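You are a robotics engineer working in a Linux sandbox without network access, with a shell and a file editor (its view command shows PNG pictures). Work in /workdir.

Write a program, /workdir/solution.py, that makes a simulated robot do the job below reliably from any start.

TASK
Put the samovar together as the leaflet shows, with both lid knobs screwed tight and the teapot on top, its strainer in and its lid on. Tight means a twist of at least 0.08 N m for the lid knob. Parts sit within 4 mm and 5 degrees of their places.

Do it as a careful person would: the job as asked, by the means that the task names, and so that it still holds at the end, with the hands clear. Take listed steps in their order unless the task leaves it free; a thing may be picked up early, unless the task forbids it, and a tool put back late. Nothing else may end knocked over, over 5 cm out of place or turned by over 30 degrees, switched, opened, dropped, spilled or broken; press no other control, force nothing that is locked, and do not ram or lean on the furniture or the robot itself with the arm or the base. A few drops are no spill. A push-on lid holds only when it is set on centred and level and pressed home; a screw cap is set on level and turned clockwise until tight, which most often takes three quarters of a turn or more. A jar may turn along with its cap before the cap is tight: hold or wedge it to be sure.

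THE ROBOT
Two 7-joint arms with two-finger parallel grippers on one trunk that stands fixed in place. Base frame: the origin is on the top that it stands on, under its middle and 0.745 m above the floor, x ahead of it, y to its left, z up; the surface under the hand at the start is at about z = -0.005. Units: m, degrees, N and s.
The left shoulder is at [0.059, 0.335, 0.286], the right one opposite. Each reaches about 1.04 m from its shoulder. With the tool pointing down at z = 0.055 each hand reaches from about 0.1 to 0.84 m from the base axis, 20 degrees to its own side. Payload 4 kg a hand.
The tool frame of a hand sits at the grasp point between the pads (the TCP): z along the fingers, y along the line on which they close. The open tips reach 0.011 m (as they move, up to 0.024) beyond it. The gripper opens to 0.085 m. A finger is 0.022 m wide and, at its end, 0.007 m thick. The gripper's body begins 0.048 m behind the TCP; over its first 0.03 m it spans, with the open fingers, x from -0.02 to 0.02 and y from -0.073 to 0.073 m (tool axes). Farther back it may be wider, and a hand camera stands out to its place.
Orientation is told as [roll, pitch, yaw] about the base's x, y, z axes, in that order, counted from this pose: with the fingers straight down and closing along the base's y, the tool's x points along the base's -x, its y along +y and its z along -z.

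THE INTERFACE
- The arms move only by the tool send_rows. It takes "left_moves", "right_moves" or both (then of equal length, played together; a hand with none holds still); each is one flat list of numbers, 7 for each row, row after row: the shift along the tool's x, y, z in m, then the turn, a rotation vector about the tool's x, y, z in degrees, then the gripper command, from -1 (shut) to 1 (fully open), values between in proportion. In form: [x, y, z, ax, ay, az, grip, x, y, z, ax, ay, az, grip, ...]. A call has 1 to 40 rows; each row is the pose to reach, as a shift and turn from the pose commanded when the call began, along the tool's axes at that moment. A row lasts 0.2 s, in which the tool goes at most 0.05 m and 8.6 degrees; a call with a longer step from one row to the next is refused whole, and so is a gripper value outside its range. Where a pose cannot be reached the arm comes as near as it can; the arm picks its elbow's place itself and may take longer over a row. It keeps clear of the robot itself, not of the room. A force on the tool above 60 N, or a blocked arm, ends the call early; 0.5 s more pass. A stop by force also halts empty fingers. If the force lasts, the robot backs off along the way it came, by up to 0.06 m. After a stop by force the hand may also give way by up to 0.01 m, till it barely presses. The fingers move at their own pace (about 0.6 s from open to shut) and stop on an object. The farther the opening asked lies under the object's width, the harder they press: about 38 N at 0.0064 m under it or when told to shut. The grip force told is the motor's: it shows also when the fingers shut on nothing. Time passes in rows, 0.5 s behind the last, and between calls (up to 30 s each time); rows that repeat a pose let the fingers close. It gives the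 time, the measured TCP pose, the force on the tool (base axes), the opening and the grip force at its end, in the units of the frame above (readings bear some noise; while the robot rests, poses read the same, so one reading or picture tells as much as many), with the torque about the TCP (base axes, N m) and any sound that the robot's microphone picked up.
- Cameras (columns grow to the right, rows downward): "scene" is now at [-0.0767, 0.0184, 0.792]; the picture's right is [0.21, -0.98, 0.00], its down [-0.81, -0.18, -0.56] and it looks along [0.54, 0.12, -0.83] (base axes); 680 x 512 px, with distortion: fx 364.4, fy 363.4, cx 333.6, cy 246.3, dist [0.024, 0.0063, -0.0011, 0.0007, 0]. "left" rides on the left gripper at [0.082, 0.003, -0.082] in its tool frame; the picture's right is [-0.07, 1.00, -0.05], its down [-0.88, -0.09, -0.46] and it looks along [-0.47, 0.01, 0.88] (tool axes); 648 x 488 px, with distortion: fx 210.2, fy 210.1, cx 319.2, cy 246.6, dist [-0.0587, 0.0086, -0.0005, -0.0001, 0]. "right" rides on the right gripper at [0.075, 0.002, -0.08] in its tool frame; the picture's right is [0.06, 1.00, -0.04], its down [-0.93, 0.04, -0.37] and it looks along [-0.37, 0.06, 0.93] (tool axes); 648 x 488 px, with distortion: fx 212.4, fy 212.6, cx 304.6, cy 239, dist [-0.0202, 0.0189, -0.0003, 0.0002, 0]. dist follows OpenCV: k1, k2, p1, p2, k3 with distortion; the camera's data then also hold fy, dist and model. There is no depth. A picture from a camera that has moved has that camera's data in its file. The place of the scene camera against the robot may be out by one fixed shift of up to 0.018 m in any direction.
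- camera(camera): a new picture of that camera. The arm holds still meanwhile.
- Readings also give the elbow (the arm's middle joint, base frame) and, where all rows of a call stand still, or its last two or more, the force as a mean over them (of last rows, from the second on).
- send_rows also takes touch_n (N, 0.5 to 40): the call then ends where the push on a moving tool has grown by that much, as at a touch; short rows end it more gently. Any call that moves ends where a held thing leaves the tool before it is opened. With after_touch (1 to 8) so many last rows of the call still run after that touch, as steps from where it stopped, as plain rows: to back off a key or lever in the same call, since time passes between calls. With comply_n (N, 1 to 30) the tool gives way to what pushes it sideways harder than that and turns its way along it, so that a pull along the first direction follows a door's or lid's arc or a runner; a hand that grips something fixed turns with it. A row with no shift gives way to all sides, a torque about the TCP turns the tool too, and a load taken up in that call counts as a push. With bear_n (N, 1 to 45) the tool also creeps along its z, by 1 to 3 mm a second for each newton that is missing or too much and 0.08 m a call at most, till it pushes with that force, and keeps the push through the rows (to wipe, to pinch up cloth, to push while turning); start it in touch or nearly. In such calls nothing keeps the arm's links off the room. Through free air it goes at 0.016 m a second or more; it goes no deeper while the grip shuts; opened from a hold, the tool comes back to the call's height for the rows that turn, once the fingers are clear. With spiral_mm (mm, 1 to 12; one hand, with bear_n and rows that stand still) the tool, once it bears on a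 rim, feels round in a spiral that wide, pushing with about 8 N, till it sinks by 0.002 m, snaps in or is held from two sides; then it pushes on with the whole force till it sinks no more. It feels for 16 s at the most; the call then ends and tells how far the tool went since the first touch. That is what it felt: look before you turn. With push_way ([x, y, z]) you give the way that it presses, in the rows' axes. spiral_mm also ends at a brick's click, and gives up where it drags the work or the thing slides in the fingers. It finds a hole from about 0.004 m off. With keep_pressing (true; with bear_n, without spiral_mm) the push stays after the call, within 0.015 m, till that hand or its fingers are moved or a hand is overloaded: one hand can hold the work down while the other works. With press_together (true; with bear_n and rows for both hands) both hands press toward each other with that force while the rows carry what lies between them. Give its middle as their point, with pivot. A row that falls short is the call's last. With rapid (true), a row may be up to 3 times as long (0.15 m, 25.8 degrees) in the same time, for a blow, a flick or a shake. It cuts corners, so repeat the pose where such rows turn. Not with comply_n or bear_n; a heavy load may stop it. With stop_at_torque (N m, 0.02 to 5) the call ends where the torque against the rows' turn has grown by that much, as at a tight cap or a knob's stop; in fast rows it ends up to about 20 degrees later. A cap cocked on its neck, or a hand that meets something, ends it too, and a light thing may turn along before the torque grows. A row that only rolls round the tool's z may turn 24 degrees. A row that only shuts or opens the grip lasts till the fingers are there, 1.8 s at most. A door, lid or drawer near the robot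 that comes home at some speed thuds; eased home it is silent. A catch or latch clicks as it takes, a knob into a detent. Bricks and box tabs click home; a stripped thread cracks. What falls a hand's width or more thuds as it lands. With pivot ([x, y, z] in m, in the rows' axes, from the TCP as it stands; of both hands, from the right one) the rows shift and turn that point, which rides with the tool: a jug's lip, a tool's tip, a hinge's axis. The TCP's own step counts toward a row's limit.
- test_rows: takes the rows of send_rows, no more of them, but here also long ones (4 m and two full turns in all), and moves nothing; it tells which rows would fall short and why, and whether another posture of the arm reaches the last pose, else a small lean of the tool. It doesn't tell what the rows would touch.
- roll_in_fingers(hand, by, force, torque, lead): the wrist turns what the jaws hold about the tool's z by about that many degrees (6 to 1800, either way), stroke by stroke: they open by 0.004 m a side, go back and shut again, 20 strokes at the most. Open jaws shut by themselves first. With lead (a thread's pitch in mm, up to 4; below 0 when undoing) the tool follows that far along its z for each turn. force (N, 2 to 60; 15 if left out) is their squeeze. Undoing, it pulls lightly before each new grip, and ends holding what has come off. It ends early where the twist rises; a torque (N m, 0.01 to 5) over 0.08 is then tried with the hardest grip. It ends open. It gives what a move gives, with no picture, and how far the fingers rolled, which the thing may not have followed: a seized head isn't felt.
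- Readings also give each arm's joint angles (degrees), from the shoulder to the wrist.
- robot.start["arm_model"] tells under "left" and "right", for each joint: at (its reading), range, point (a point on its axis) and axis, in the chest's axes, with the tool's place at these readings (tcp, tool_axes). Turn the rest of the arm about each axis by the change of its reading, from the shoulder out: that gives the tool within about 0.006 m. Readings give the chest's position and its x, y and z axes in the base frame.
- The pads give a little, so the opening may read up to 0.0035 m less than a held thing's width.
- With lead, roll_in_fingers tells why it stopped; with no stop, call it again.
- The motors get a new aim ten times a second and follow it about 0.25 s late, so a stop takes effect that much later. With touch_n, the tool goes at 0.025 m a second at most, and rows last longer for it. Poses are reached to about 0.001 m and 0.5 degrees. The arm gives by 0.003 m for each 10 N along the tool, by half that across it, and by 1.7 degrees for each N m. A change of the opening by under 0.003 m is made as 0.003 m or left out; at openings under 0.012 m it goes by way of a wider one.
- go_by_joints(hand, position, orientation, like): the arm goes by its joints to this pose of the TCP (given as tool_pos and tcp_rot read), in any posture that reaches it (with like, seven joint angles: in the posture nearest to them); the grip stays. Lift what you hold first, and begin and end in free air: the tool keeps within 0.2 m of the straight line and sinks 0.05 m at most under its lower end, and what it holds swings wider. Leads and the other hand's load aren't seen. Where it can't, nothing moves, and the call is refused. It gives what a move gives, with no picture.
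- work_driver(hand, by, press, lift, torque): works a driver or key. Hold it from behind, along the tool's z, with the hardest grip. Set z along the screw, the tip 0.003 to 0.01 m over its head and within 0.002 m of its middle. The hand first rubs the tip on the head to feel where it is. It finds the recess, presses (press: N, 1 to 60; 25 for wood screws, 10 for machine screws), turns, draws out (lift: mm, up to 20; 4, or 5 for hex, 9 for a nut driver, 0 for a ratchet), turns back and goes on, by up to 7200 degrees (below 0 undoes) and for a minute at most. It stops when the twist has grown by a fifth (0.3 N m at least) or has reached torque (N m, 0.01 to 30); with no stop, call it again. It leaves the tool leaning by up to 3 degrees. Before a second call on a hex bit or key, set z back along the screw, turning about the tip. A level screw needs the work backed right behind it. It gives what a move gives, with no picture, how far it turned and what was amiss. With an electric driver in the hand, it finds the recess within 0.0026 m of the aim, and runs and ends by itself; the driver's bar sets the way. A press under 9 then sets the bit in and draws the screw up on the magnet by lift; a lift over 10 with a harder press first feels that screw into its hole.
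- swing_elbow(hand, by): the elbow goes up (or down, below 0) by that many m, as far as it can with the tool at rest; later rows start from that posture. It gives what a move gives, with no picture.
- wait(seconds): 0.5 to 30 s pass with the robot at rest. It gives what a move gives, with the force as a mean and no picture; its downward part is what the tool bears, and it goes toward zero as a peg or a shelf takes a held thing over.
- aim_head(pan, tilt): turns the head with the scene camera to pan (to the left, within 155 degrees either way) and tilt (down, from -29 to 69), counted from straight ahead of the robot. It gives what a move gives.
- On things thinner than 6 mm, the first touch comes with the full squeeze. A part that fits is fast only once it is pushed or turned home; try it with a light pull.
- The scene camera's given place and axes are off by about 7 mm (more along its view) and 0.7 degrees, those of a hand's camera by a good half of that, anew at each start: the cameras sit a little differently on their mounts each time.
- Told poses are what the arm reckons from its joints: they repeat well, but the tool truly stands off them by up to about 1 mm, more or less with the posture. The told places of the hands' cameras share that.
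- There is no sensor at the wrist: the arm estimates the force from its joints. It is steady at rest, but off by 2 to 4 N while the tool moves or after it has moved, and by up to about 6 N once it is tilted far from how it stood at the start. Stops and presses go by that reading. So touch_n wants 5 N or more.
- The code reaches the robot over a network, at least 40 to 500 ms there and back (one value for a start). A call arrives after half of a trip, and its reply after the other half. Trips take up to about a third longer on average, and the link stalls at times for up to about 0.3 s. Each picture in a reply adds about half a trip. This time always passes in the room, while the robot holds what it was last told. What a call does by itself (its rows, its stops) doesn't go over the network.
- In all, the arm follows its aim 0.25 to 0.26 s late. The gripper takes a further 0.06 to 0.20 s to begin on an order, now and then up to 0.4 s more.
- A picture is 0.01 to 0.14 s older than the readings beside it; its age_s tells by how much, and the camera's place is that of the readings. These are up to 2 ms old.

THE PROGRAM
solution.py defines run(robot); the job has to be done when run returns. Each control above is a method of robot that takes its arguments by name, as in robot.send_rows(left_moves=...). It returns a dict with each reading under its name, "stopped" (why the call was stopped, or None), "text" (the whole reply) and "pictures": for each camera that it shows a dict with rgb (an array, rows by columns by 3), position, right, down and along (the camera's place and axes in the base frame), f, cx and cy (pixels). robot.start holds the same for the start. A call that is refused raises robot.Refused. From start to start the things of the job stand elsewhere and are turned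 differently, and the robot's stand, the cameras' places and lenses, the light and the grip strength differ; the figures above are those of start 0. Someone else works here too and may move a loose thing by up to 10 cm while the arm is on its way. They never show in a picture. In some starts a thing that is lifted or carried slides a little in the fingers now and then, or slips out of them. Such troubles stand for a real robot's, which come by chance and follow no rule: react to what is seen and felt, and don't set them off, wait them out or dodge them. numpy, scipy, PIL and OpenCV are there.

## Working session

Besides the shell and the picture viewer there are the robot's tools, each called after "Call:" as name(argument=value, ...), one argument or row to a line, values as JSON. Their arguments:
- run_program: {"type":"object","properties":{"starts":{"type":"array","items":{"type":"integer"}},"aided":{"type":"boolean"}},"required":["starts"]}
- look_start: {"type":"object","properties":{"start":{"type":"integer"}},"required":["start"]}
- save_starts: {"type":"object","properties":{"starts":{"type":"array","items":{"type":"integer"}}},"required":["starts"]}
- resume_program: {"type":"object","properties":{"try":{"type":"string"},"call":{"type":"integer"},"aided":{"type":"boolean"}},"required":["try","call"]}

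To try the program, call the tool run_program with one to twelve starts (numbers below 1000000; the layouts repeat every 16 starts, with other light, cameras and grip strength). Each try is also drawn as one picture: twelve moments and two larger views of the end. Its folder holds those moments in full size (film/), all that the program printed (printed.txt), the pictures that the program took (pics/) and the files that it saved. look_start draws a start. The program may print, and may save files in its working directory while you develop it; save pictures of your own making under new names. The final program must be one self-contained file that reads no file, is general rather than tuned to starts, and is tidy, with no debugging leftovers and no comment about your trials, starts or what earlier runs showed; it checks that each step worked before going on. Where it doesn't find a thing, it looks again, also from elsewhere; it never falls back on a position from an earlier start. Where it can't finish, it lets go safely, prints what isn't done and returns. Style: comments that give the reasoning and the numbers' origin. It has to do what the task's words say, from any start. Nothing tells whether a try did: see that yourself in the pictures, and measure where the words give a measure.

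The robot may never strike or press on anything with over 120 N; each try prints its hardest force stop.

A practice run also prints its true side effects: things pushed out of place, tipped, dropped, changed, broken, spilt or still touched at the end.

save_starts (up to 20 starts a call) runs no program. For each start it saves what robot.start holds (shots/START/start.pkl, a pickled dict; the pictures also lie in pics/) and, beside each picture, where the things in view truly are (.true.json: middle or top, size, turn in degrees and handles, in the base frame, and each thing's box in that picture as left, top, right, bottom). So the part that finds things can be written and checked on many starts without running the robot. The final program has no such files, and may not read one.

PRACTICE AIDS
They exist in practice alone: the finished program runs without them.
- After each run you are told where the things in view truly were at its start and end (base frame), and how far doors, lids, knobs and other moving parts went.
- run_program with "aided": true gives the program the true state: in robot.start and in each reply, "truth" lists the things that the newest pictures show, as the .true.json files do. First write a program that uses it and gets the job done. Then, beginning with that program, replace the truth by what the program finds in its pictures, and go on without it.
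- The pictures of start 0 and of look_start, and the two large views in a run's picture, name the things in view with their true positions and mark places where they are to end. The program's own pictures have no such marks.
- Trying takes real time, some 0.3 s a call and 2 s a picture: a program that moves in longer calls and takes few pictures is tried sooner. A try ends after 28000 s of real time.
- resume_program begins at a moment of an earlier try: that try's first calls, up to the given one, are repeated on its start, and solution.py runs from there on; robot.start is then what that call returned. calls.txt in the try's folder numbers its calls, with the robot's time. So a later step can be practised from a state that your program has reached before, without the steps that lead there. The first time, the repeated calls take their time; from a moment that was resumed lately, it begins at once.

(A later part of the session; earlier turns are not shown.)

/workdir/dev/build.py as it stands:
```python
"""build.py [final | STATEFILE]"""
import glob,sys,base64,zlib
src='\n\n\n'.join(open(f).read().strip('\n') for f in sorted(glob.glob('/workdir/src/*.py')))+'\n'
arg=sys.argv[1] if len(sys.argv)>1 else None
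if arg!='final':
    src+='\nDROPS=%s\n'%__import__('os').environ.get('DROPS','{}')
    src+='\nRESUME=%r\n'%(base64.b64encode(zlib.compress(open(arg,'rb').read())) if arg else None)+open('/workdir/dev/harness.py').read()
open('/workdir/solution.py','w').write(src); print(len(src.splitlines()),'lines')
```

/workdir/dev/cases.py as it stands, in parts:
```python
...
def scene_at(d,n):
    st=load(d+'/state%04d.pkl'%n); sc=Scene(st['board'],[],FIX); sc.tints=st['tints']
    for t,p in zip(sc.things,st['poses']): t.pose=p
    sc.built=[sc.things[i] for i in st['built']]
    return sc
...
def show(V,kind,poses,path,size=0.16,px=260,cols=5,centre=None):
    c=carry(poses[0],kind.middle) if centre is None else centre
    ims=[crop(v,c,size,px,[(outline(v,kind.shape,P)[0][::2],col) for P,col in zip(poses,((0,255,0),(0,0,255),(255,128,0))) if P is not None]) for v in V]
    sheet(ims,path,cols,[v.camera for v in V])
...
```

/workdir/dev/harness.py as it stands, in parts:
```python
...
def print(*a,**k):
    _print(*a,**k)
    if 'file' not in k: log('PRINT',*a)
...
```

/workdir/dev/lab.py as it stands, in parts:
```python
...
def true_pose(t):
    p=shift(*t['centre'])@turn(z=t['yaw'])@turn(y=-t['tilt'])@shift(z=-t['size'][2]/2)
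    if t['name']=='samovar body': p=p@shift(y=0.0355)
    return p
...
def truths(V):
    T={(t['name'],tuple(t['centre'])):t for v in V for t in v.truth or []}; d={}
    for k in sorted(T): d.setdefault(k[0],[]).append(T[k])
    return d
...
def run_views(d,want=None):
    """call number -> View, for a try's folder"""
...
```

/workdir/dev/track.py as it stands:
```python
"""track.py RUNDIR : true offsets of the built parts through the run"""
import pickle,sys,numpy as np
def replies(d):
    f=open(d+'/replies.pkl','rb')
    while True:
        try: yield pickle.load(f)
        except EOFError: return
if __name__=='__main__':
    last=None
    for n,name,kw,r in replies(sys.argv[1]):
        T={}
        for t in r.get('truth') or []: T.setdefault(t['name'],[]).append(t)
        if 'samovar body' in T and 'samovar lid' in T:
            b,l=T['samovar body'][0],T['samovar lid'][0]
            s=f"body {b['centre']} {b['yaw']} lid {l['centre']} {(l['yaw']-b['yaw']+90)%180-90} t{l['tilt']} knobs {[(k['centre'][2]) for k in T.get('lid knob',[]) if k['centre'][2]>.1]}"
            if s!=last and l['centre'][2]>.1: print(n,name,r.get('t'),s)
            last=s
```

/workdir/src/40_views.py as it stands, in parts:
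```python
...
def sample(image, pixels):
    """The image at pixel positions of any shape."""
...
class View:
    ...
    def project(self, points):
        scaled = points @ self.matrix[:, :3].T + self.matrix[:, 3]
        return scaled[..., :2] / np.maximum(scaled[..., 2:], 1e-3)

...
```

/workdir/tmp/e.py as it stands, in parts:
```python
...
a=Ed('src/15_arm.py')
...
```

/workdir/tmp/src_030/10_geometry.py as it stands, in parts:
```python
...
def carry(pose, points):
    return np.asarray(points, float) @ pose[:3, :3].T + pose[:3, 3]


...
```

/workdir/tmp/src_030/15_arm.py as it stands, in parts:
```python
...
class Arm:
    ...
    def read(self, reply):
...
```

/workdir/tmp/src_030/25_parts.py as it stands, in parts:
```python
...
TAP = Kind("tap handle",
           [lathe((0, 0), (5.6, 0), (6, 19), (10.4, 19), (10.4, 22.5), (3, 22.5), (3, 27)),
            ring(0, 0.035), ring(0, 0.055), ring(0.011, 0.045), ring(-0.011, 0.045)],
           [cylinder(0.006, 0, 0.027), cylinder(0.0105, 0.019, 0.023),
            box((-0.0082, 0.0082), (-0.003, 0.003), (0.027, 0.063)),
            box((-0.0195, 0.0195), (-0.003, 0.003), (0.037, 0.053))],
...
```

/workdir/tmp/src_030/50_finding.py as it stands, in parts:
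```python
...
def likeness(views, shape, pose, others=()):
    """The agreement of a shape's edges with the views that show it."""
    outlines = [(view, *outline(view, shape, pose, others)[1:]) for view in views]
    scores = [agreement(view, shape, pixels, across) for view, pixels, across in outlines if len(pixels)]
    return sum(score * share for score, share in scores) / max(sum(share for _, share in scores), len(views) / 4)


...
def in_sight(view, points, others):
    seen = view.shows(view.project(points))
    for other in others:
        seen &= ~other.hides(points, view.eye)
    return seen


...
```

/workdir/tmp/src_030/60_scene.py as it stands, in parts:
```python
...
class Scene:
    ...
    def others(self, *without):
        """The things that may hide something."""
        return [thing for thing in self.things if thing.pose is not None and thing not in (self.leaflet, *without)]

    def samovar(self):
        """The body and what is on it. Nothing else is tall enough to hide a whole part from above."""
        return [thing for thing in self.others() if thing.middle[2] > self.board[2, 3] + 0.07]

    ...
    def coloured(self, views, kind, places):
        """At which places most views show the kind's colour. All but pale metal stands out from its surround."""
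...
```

```bash
cd /workdir; grep -n -B4 -A6 "study.*not where" runs/031_start307/log.txt runs/031_start312/log.txt | cut -c1-220; cat dev/lab.py dev/cases.py dev/stockbench.py; sed -n 1,163p src/25_parts.py
```

```text
runs/031_start307/log.txt-154- 369  853.8 level lid knob   -> True err[ 0.1  0.4 -0.6] tilt 0.0/0 like 0.83 
runs/031_start307/log.txt-155- 369  853.8 inspect right lid knob ->  tap:0.8/-0.1 lid:0.9/-0.2 lid:0.4/0.0 lid:0.3/-0.0 
runs/031_start307/log.txt-156- 369  853.8 == advance crown
runs/031_start307/log.txt-157- 374  862.8 pin_askew crown False err[ 31.  -77.2  -0.2] tilt 0.2/0 like -0.07
runs/031_start307/log.txt:158: 374  862.8 study right crown TROUBLE the crown is not where it was like 0.12
runs/031_start307/log.txt-159- 374  862.8 prepare crown TROUBLE the crown is not where it was like 0.12
runs/031_start307/log.txt-160- 374  862.8 advance crown TROUBLE the crown is not where it was like 0.12
runs/031_start307/log.txt-161- 374  862.8 PRINT Trouble: the crown is not where it was.
runs/031_start307/log.txt-162- 374  862.8 recover  ->   
runs/031_start307/log.txt-163- 374  862.8 == advance crown
runs/031_start307/log.txt-164- 381  876.4 seek crown ->  err[-0.6  0.3 -0.7] tilt 0.2/0 like 0.31 
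"""Offline bench: loads the sources as one module."""
import glob,sys,pickle,time,types,os
sys.path.insert(0,'/workdir/dev')
for _f in sorted(glob.glob('/workdir/src/*.py')): exec(compile(open(_f).read(),_f,'exec'))
from tools import sheet,truth,load
np.set_printoptions(precision=4,suppress=True,linewidth=170)
def tool_of(r,n):
    p=shift(*r[n+'_tool_pos']); p[:3,:3]=Rotation.from_euler('xyz',r[n+'_tcp_rot'],degrees=True).as_matrix(); return p@FINGERS_DOWN
def view_of(f,mounts=None):
    c=load(f); n=c.get('cam')
    if n is None:
        n=min(('left','right'),key=lambda h:np.linalg.norm(np.array(c['read'][h+'_tool_pos'])-c['position']))
    m=(mounts or {}).get(n,np.eye(4))
    v=View(n,c,m) if n=='scene' else View(n,c,m,tool_of(c['read'],n),c['read'][n+'_gripper_width'])
    v.truth=c.get('truth'); v.file=f; v.read=c.get('read'); return v
def survey_of(n,mounts=None): return [view_of(f,mounts) for f in sorted(glob.glob(f'/workdir/data/s{n}/v*.pkl'))]
def true_pose(t):
    p=shift(*t['centre'])@turn(z=t['yaw'])@turn(y=-t['tilt'])@shift(z=-t['size'][2]/2)
    if t['name']=='samovar body': p=p@shift(y=0.0355)
    return p
def cal(n): return load(f'/workdir/data/cal{n}.pkl')
def crop(v,centre,size,px=400,marks=(),gamma=0.75,upright=True):
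    """A virtual camera from the same eye, aimed at centre."""
    z=unit(centre-v.eye); x=unit(np.cross(z,UP)) if abs(z[2])<0.97 and upright else unit(np.cross(v.pose[:3,1],z)); y=np.cross(z,x)
    t=(np.arange(px)-px/2+.5)*size/px; P=centre+t[None,:,None]*x+t[:,None,None]*y
    im=cv2.remap(v.rgb,v.project(P).astype(np.float32),None,cv2.INTER_CUBIC)
    im=np.ascontiguousarray((255*(im.clip(0,255)/255.)**gamma).astype(np.uint8)[:,:,::-1]); d=np.linalg.norm(centre-v.eye)
    for pts,col in marks:
        q=pts-v.eye; q=q/(q@z)[:,None]*d
        for a,b in zip(q@x/size*px+px/2-.5,q@y/size*px+px/2-.5): cv2.circle(im,(int(a*16),int(b*16)),14,col,-1,cv2.LINE_AA,4)
    return im
def truths(V):
    T={(t['name'],tuple(t['centre'])):t for v in V for t in v.truth or []}; d={}
    for k in sorted(T): d.setdefault(k[0],[]).append(T[k])
    return d
NAMES={'body':'samovar body','lid':'samovar lid','teapot':'dotted teapot','crown':'samovar crown','strainer':'tea strainer','leaflet':'samovar leaflet'}
def error(kind,P,T):
    ts=T[NAMES.get(kind.name,kind.name)]; off=shift(y=-0.0965*(kind.name=='leaflet'))
    mid=lambda t:carry(true_pose(t)@off,kind.middle)
    t=min(ts,key=lambda t:np.linalg.norm(mid(t)-carry(P,kind.middle)))
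    return (carry(P,kind.middle)-mid(t))*1000,tilt_of(P)-t['tilt'],wrap(heading(P[:,0])-t['yaw'],kind.period) if kind.period else 0
from track import replies
def run_views(d,want=None):
    """call number -> View, for a try's folder"""
    st=load(sorted(glob.glob(d+'/state*.pkl'))[0]); out={}; last=None
    for n,name,kw,r in replies(d):
        if 'left_tool_pos' in r: last=r
        if name=='camera' and (want is None or n in want):
            c=kw['camera']; p=dict(r['pictures'][c]); p['rgb']=cv2.imdecode(p['rgb'],1)
            v=View(c,p,st['mounts'][c]) if c=='scene' else View(c,p,st['mounts'][c],tool_of(last,c),last[c+'_gripper_width'])
            v.truth=r.get('truth'); out[n]=v
    return out
KINDS={k.name:k for k in (BODY,LID,CROWN,TEAPOT,STRAINER,TEAPOT_LID,TAP,KNOB,BLOCK,LEAFLET)}
"""exec after lab.py: recorded seek / study steps."""
import re
def steps(d,what):
    """(state call, first call, last call, thing name, line)"""
    out=[]; st=0; prev=0
    for l in open(d+'/log.txt'):
        m=re.match(r' *(\d+) +[\d.]+ +(.*)',l)
        if not m: continue
        n,rest=int(m.group(1)),m.group(2)
        if rest.startswith('== advance'): st=prev=n
        if rest.startswith(what+' '):
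            out.append((st,prev,n,re.search(r'(teapot lid|tap handle|lid knob|strainer|teapot|crown|lid|body)',rest).group(1),rest.strip()))
        if re.match('seek|study|inspect|study_seat',rest): prev=n
    return out
FIX=[box((-0.15,0.02),(-0.06,0.06),(-0.1,1)),box((-0.15,0.09),(-0.06,0.06),(-0.1,0.14))]
for x,y,z in((0.059,0.335,0.286),(0.059,-0.335,0.286)):
    FIX+=[cylinder(0.048,-0.1,z,x,y),cylinder(0.085,z-0.09,z+0.06,x,y),box((x-0.057,x+0.057),(y-0.057,y+0.057),(-0.1,0.004))]
def scene_at(d,n):
    st=load(d+'/state%04d.pkl'%n); sc=Scene(st['board'],[],FIX); sc.tints=st['tints']
    for t,p in zip(sc.things,st['poses']): t.pose=p
    sc.built=[sc.things[i] for i in st['built']]
    return sc
def thing_of(sc,name):
    c=[t for t in sc.things if t.kind.name==name]
    return min(c,key=lambda t:(t.pose is not None)+2*(t in sc.built))
def true_of(sc,thing,V):
    ts=None
    for v in V: ts=[t for t in v.truth or [] if t['name']==NAMES.get(thing.kind.name,thing.kind.name)] or ts
    if not ts: return None
    twin=[t for t in sc.things if t.kind is thing.kind and t is not thing and t.pose is not None]
    return true_pose(max(ts,key=lambda t:math.dist(t['centre'],twin[0].middle) if twin else 0))
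def show(V,kind,poses,path,size=0.16,px=260,cols=5,centre=None):
    c=carry(poses[0],kind.middle) if centre is None else centre
    ims=[crop(v,c,size,px,[(outline(v,kind.shape,P)[0][::2],col) for P,col in zip(poses,((0,255,0),(0,0,255),(255,128,0))) if P is not None]) for v in V]
    sheet(ims,path,cols,[v.camera for v in V])
import json
def pic_view(f,mount=np.eye(4)):
    """A view from a try's own pics folder; a hand's pose is worked out from the camera's."""
    c=json.load(open(f[:-4]+'.json')); c['rgb']=cv2.imread(f)[:,:,::-1]; n=f[:-4].split('_')[-1]
    return View(n,c,mount)
"""First survey again, offline: stockbench.py RUN..."""
exec(open('/workdir/dev/lab.py').read()); exec(open('/workdir/dev/cases.py').read())
for d in sys.argv[1:]:
    d='runs/'+d; n=int(sorted(glob.glob(d+'/state*'))[0][-8:-4]); V=list(run_views(d,range(n+1)).values())[1:]; sc=scene_at(d,n); old=[t.pose for t in sc.things]; T=truths(V)
    for t in sc.things: t.pose=None
    t0=time.time(); sc.take_stock(V); out=[]
    for t,p in zip(sc.things,old):
        es=['None' if q is None else '%.0f'%np.linalg.norm(error(t.kind,q,T)[0]) for q in (p,t.pose)]
        if any(e=='None' or float(e)>4 for e in es): out.append(f'{t.kind.name} {es[0]}->{es[1]}')
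    print(d[5:],len(V),*out,'%.0fs'%(time.time()-t0),flush=True)
class Kind:
    """A kind of thing. Its frame lies in the middle of its foot, with z along its axis.

    core, marks: its turned shapes. The marks are those that show how a round core is turned.
    solids: the room that it takes. period: the turn after which it looks the same (0: any).
    colour: bounds on lightness, red over green and green over blue, as logarithms against the board's.
    tilts: the turns about its x, or about x and y, at which it can lie still.
    grips: the grasps that are firm enough to set it on. spare_grips: others that do to turn it over.
    least: the likeness that it needs in close views. Chance gives up to 0.3, the rims of other round things 0.5.
    """

    def __init__(self, name, core, solids, colour, marks=(), period=0, tilts=(0,), grips=(), spare_grips=(),
                 tone=None, least=0.4):
        self.name, self.solids, self.colour, self.period, self.least = name, solids, colour, period, least
        self.grips, self.all_grips = grips, [*grips, *spare_grips]
        self.shape, self.core = Shape([*core, *marks], tone), Shape(core, tone)
        self.marks = marks and Shape(marks)
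        self.skin = self.shape.corners[::3, :3]
        self.middle = UP * self.shape.corners[:, 2].max() / 2
        self.radius = np.linalg.norm(self.skin - self.middle, axis=1).max()
        self.rests = []  # with the middle over the origin
        for tilt in tilts:
            rest = turn(*np.ravel(tilt)) @ shift(*-self.middle)
            self.rests.append(shift(z=-carry(rest, self.shape.corners[:, :3])[:, 2].min()) @ rest if tilt else shift())

    def stances(self, rest):
        """The turns about the vertical in which a search has to try one of the rests."""
        if 5 < tilt_of(rest) < 175:
            return [turn(z=yaw) @ rest for yaw in range(0, 360, 24)]
        return [turn(z=yaw) @ rest for yaw in range(0, self.period if self.period and not self.marks else 1, 30)]


class Thing:
    """A thing of some kind, and where it is believed to be."""

    def __init__(self, kind, pose=None):
        self.kind, self.pose = kind, pose
        self.views = []  # the close views taken since it was last moved
        self.misses = []  # where it was last seen from close by, then where it has been looked for in vain
        self.tries = []  # the arms and tool poses that have gone for it; if it is still there, they did not do

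    @property
    def middle(self):
        return carry(self.pose, self.kind.middle)

    def hides(self, points, eye):
        points, eye = carry(inverse(self.pose), points), carry(inverse(self.pose), eye)
        way = self.kind.middle - eye
        hidden = way @ way - (unit(points - eye) @ way) ** 2 < self.kind.radius ** 2  # the rays that come near it
        if hidden.any():
            hidden[hidden.nonzero()] = self.kind.shape.hides(points[hidden], eye)
        return hidden

    def lost(self):
        """Forgets where the thing is, and gives the trouble to raise."""
        self.misses.append(self.middle)
        self.pose, self.views = None, []
        return Trouble(f"the {self.kind.name} is not where it was")


Grasp = collections.namedtuple("Grasp", "pose width cost")


def grip(z, width, yaws=range(0, 360, 15), tilts=range(-165, 181, 15), aside=0.0, depth=0.005, cost=0.0):
    """Ways to pinch a thing across its axis at height z, with the finger tips `depth` beyond that place.

    Slanted pads may also take it off their middle, which keeps their lower corners off the table.
    """
    return [Grasp(turn(z=yaw) @ shift(0, aside, z) @ turn(y=tilt) @ FINGERS_DOWN
                  @ shift(off, 0, depth - tip_reach(width)), width, cost + 500 * abs(off))
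            for yaw in yaws for tilt in tilts for off in ((0, -0.004, 0.004) if 30 <= tilt % 90 <= 60 else (0,))]


def ring(x, z):
    """One of the four rings of the tap handle's bow."""
    return lathe((4, -3), (8.2, -3), (8.2, 3), (4, 3), (4, -3), (8.2, -3), pose=shift(x, 0, z) @ turn(x=90))


PALE = (-0.9, 2.0), (0.07, 0.4), (0.06, 0.55)
BLACK = (-2.0, -0.2), (0.05, 0.33), (0.03, 0.35)
GOLDEN = (-1.0, 0.6), (0.2, 0.6), (0.3, 1.5)
RED = (-1.5, 0.6), (0.42, 2.0), (-0.5, 1.5)

COCK = lathe((0, 65), (11.1, 65), (11.1, 92.3), (8.3, 92.3), (6.2, 89.3), (6.2, 67), (0, 67), pose=shift(y=-0.1213))
PINS = [lathe((0, 9), (2.3, 9), (2.3, 21.7), (0, 21.7), pose=shift(x)) for x in (0.062, -0.062)]
SOCKET, STUDS = Shape([COCK]), [(pin[0][0, 3], Shape([pin])) for pin in PINS]

BODY = Kind("body",
            [lathe((35, 15), (35, 45), (70, 60), (77, 80), (81, 110), (84.5, 154), (86.4, 154), (86.4, 159.3),
                   (82.7, 159.3), (74.2, 67), (0, 67))],
            [cylinder(0.087, 0.08, 0.16), cylinder(0.077, 0.052, 0.08), cylinder(0.048, 0, 0.052),
             box((-0.061, 0.061), (-0.061, 0.061), (0, 0.021)),
             box((-0.12, 0.12), (-0.032, 0.032), (0.115, 0.147)), box((-0.006, 0.006), (-0.157, 0), (0.055, 0.087)),
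             cylinder(0.0115, 0.065, 0.0925, y=-0.1213)], PALE, period=360,
            marks=[*rod((112, -29, 139, 7.5), (112, 29, 139, 7.5)), *rod((-112, -29, 139, 7.5), (-112, 29, 139, 7.5)),
                   *rod((0, -78, 80, 6), (0, -112, 80, 6)),
                   *rod((0, -130, 80, 4.5), (0, -147.5, 78, 4.5), (0, -152.5, 56, 4.5)),
                   COCK])
LID = Kind("lid", [lathe((0, 0), (80, 0), (80, 7), (87.7, 7), (87.7, 10.5), (23.8, 11), (23.8, 35), (0, 35))],
           [cylinder(0.088, 0, 0.011), cylinder(0.024, 0, 0.036), *(cylinder(0.0025, 0, 0.022, x) for x, _ in STUDS)],
           PALE, period=180, marks=PINS,
           grips=grip(0.026, 0.048, tilts=range(-30, 31, 10), depth=0.007))
CROWN = Kind("crown",
             [lathe((25, 20), (25, 0), (28, 0), (28, 17.6), (46, 30.6), (46, 49.5), (43.6, 49.5), (42.6, 35),
                    (20, 33.5), (20, 20))],
             [cylinder(0.028, 0, 0.02), cylinder(0.04, 0.02, 0.034), cylinder(0.046, 0.026, 0.034)]
             + [wall for yaw in range(0, 360, 30)
                for wall in placed(turn(z=yaw), [box((0.043, 0.046), (-0.012, 0.012), (0.034, 0.05))])],
             PALE, tilts=(0, 60, 90, 180), least=0.53,
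             grips=grip(0.044, 0.0045, tilts=(-10, 0, 10), aside=0.0445, depth=0.0065),
             spare_grips=grip(0.0455, 0.0045, tilts=(-60, -45, -30, 30, 45, 60), aside=0.0445, cost=10)
             + grip(0.006, 0.056, tilts=range(105, 256, 15), cost=20))
TEAPOT = Kind("teapot",
              [lathe((0, 0), (28.6, 0), (35.5, 10), (41.9, 20), (45.7, 31), (44.6, 42), (39.3, 52), (27.4, 62),
                     (27.4, 71.6), (24.9, 71.6), (24.9, 60), (40, 30), (0, 4))],
              [cylinder(0.046, 0, 0.05), cylinder(0.038, 0, 0.057), cylinder(0.028, 0, 0.072),
               box((-0.078, 0.078), (-0.007, 0.007), (0.022, 0.0615)),
               box((-0.078, -0.056), (-0.007, 0.007), (0.06, 0.064)),
               box((0.065, 0.078), (-0.007, 0.007), (0.06, 0.068))],
              RED, period=360, tilts=(0, 57),  # on its foot, or on the cone above that
              marks=[*rod((40, 0, 27.6, 7), (58.5, 0, 39.2, 7), (74.4, 0, 66.3, 3.6)),
                     *rod((-36, 0, 53.5, 4), (-63, 0, 60, 4), (-73.6, 0, 45.7, 4), (-61, 0, 29, 4), (-42, 0, 26, 4))],
              grips=grip(0.068, 0.0555, [*range(-60, 61, 15), *range(120, 241, 15)], (-15, -8, 0, 8, 15), depth=0.0055),
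              spare_grips=grip(0.068, 0.0555, tilts=range(-60, 61, 12), depth=0.002, cost=10))
STRAINER = Kind("strainer",
                [lathe((0, 0), (18.8, 0), (22.6, 30), (27, 30), (27, 38.5), (21.5, 38.5), (16.7, 2), (0, 2))],
                [cylinder(0.022, 0, 0.03), cylinder(0.027, 0.03, 0.039)], PALE, tilts=(0, 75, 180), least=0.5,
                grips=grip(0.036, 0.0535, tilts=range(-30, 31, 15), depth=0.0055),
                spare_grips=grip(0.034, 0.0535, tilts=(-90, -75, -60, -45, 45, 60, 75, 90))
                + grip(0.008, 0.0415, tilts=range(105, 256, 15), cost=10))
TEAPOT_LID = Kind("teapot lid",
                  [lathe((0, 0), (19, 0), (19, 7), (28, 8.7), (19, 12.3), (6.1, 15.4), (7.3, 27), (6.1, 28.5),
                         (0, 28.5))],
                  [cylinder(0.028, 0, 0.013), cylinder(0.0075, 0, 0.029)], RED,
                  tilts=(0, 50, 138),  # on its plug, on plug and brim, or on brim and knob
                  grips=grip(0.024, 0.0145, tilts=range(-60, 61, 15)), spare_grips=grip(0.0087, 0.056, cost=20))
TAP = Kind("tap handle",
           [lathe((0, 0), (5.6, 0), (6, 19), (10.4, 19), (10.4, 22.5), (3, 22.5), (3, 27)),
            ring(0, 0.035), ring(0, 0.055), ring(0.011, 0.045), ring(-0.011, 0.045)],
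           [cylinder(0.006, 0, 0.027), cylinder(0.0105, 0.019, 0.023),
            box((-0.0082, 0.0082), (-0.003, 0.003), (0.027, 0.063)),
            box((-0.0195, 0.0195), (-0.003, 0.003), (0.037, 0.053))],
           GOLDEN, period=180, tone=(0, 1, -1), tilts=(0, 100, (0, 72)),  # on its stem, flat, or on the bow's edge
           grips=grip(0.048, 0.006, yaws=(0, 180), tilts=range(-40, 41, 10))
           + grip(0.045, 0.0385, yaws=(90, 270), tilts=range(-45, 46, 15), depth=0.012, cost=15),
           spare_grips=grip(0.021, 0.021, yaws=(90, 270), tilts=range(-130, 131, 5), cost=20)
           + grip(0.045, 0.006, yaws=(0, 180), tilts=range(-120, 121, 10), cost=10))
KNOB = Kind("lid knob",
            [lathe((0, 8), (3.1, 8), (3.1, 0), (9.3, 0), (9.3, 2), (7.6, 8.5), (12.4, 15.2), (12.4, 25), (9.7, 28.7),
                   (0, 29.5))],
            [cylinder(0.0125, 0, 0.03)], BLACK, tilts=(0, 90, 180), tone=(0, -0.3, -0.3),
            grips=grip(0.02, 0.025, tilts=(0,)),
            spare_grips=grip(0.02, 0.025, tilts=range(15, 360, 15))
            + grip(0.0165, 0.025, tilts=(-150, -135, -120, 120, 135, 150)))
BLOCK = Kind("wooden block", [lathe((0, 0), (25, 0), (25, 20), (6.5, 20), (6.5, 1), (0, 1))],
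             [cylinder(0.025, 0, 0.02)], GOLDEN)
# The leaflet leans back by 30 degrees. It is known by its edges and by the rules between its ten panels.
LEAFLET = Kind("leaflet",
               [bar for x in (-210, -123, -41, 41, 123, 210) for bar in rod((x, 0, 0, 0.3), (x, 153, 265, 0.3))]
               + [bar for y, z in ((0, 0), (72, 125), (140, 243), (153, 265))
                  for bar in rod((-210, y, z, 0.3), (210, y, z, 0.3))],
               placed(turn(x=-30), [box((-0.225, 0.225), (-0.008, 0.1), (0, 0.32))])
               + [box((-0.225, 0.225), (0.07, 0.2), (0, 0.13))], PALE, period=360)
```

```bash
cd /workdir; export OMP_NUM_THREADS=1 OPENBLAS_NUM_THREADS=1; cat > tmp/t303.py <<'E'
exec(open('/workdir/dev/lab.py').read()); exec(open('/workdir/dev/cases.py').read())
d='runs/031_start303'; n=30
V=list(run_views(d,range(n+1)).values())[1:]; sc=scene_at(d,n); T=truths(V)
P=true_pose(T['tap handle'][0])
show(V,TAP,[P],'tmp/a.png',size=0.14,px=300,cols=4)
mid=carry(P,TAP.middle)
print(sc.coloured(V,TAP,mid[None]), likeness(V,TAP.shape,P,sc.others(sc.tap)))
mixes=np.float32([[1 / 3, 1, 0], [1 / 3, -1, 1], [1 / 3, 0, -1]])
for v in V:
    c=(v.logs-sc.tints[v.camera])@mixes
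    mask = cv2.inRange(c, *np.transpose(TAP.colour)) / np.float32(255)
    w=round(5*TAP.radius*v.f/v.eye[2])
    px=v.project(mid[None])
    print(v.camera,sample(c,px),sample(cv2.GaussianBlur(mask,(0,0),2),px),sample(cv2.blur(mask,(w,w)),px),in_sight(v,mid[None],sc.samovar()),'%.2f'%likeness([v],TAP.shape,P,sc.others(sc.tap)))
print(P, sc.board[2,3])
E
python3 tmp/t303.py
```

```text
[ True] 0.2823018056488161
left [[0.1904 0.2681 0.484 ]] [0.9608] [0.1071] [ True] 0.53
left [[0.3043 0.2227 0.3933]] [0.7998] [0.3282] [ True] 0.46
left [[-0.2591  0.4141  0.585 ]] [0.9925] [0.4389] [ True] 0.32
left [[-0.0453  0.377   0.5627]] [0.9987] [0.4819] [ True] 0.26
right [[0.1877 0.2769 0.4492]] [0.921] [0.5159] [ True] 0.13
right [[-0.1553  0.4446  0.5522]] [0.9894] [0.3998] [ True] 0.38
right [[-0.1598  0.3722  0.4646]] [0.9825] [0.5216] [ True] 0.02
right [[0.1557 0.2983 0.5061]] [0.9355] [0.4666] [ True] 0.18
right [[0.0632 0.3061 0.3971]] [0.997] [0.3633] [ True] 0.54
scene [[0.0938 0.3357 0.4765]] [0.9857] [0.5277] [ True] 0.15
[[-0.2419  0.9703  0.      0.528 ]
 [-0.9703 -0.2419  0.      0.117 ]
 [ 0.      0.      1.     -0.002 ]
 [ 0.      0.      0.      1.    ]] 0.006313507539127596
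```

View /workdir/tmp/a.png

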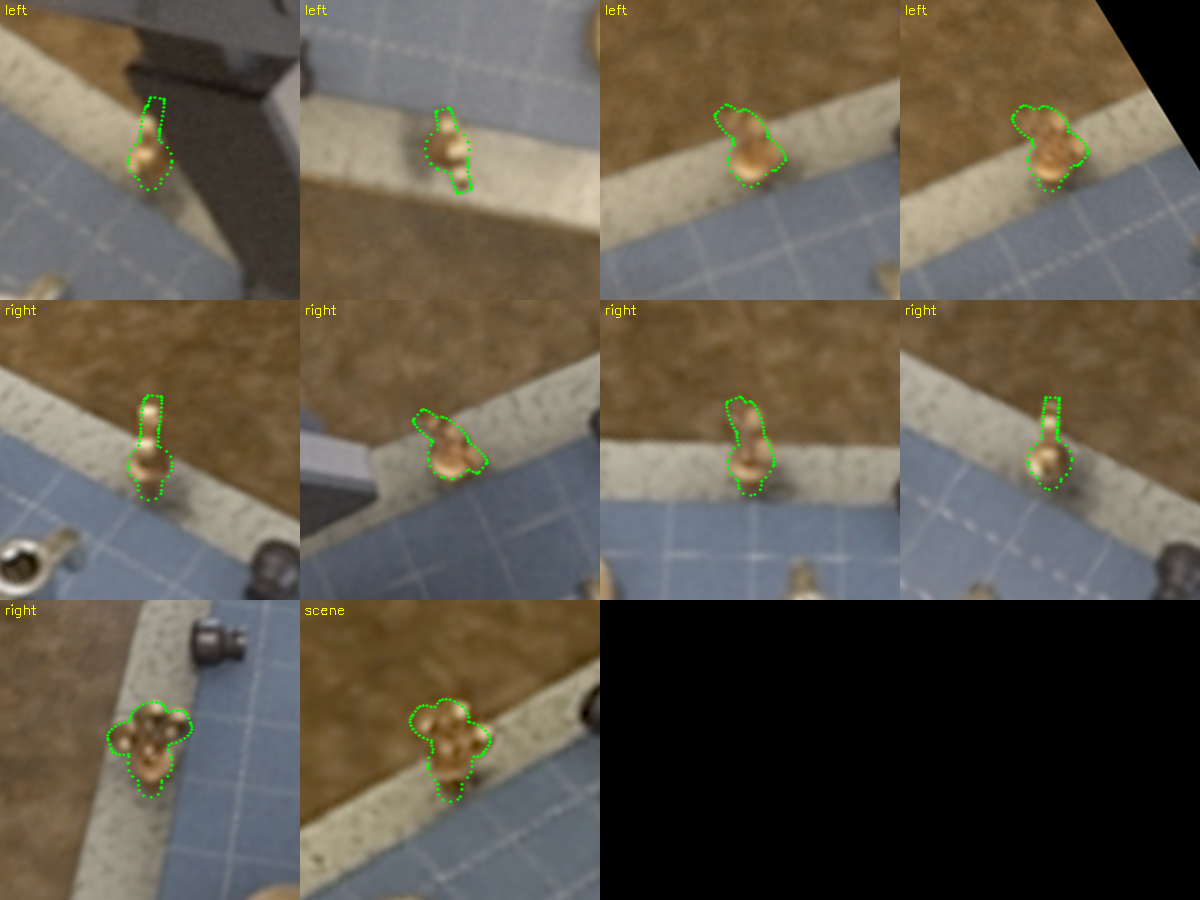

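```bash
cd /workdir; python3 dev/build.py final; awk 'length>120' solution.py | wc -l; python3 -m pyflakes solution.py 2>&1 | head; cp solution.py tmp/final_032.py; rm -rf tmp/src_032; cp -r src tmp/src_032; sed -n 1,60p solution.py; grep -n -i -E "trial|earlier run|start [0-9]|debug" solution.py
```

```text
1998 lines
0
python3.13: No module named pyflakes
"""Puts a samovar together in its leaflet's order: tap handle, lid, two knobs, crown, teapot, strainer, teapot lid.

The gridded board under the parts serves to set the three cameras right. Each thing is then found, and measured
from close by, by fitting the edges of its shape to the pictures. A part is looked at before it is taken, in the
fingers, and after it has been set on. What has moved, slipped out or sits amiss is found and done again.
"""

import collections
import copy
import functools
import itertools
import math

import cv2
import numpy as np
from scipy import ndimage
from scipy.optimize import least_squares
from scipy.spatial.transform import Rotation


class Trouble(Exception):
    """A step did not go as planned; the text says what was seen or felt."""


# --------------------------------------------------------------------------------------
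# Geometry. Lengths are in m, angles in degrees, and a pose is a 4 x 4 matrix.
# --------------------------------------------------------------------------------------

UP = np.array([0.0, 0.0, 1.0])
FINGERS_DOWN = np.diag([-1.0, 1.0, -1.0, 1.0])  # the tool at roll, pitch and yaw 0


def unit(v):
    return np.asarray(v, float) / (np.linalg.norm(v, axis=-1, keepdims=True) + 1e-12)


def wrap(angle, period=360.0):
    return (angle + period / 2) % period - period / 2


def heading(v):
    return math.degrees(math.atan2(v[1], v[0]))


def angle_between(a, b):
    return math.degrees(math.acos(np.clip(unit(a) @ unit(b), -1, 1)))


def shift(x=0.0, y=0.0, z=0.0):
    pose = np.eye(4)
    pose[:3, 3] = x, y, z
    return pose


def turn(x=0.0, y=0.0, z=0.0):
    """The turn by a rotation vector."""
    pose = np.eye(4)
    pose[:3, :3] = cv2.Rodrigues(np.radians([x, y, z]))[0]
    return pose
```

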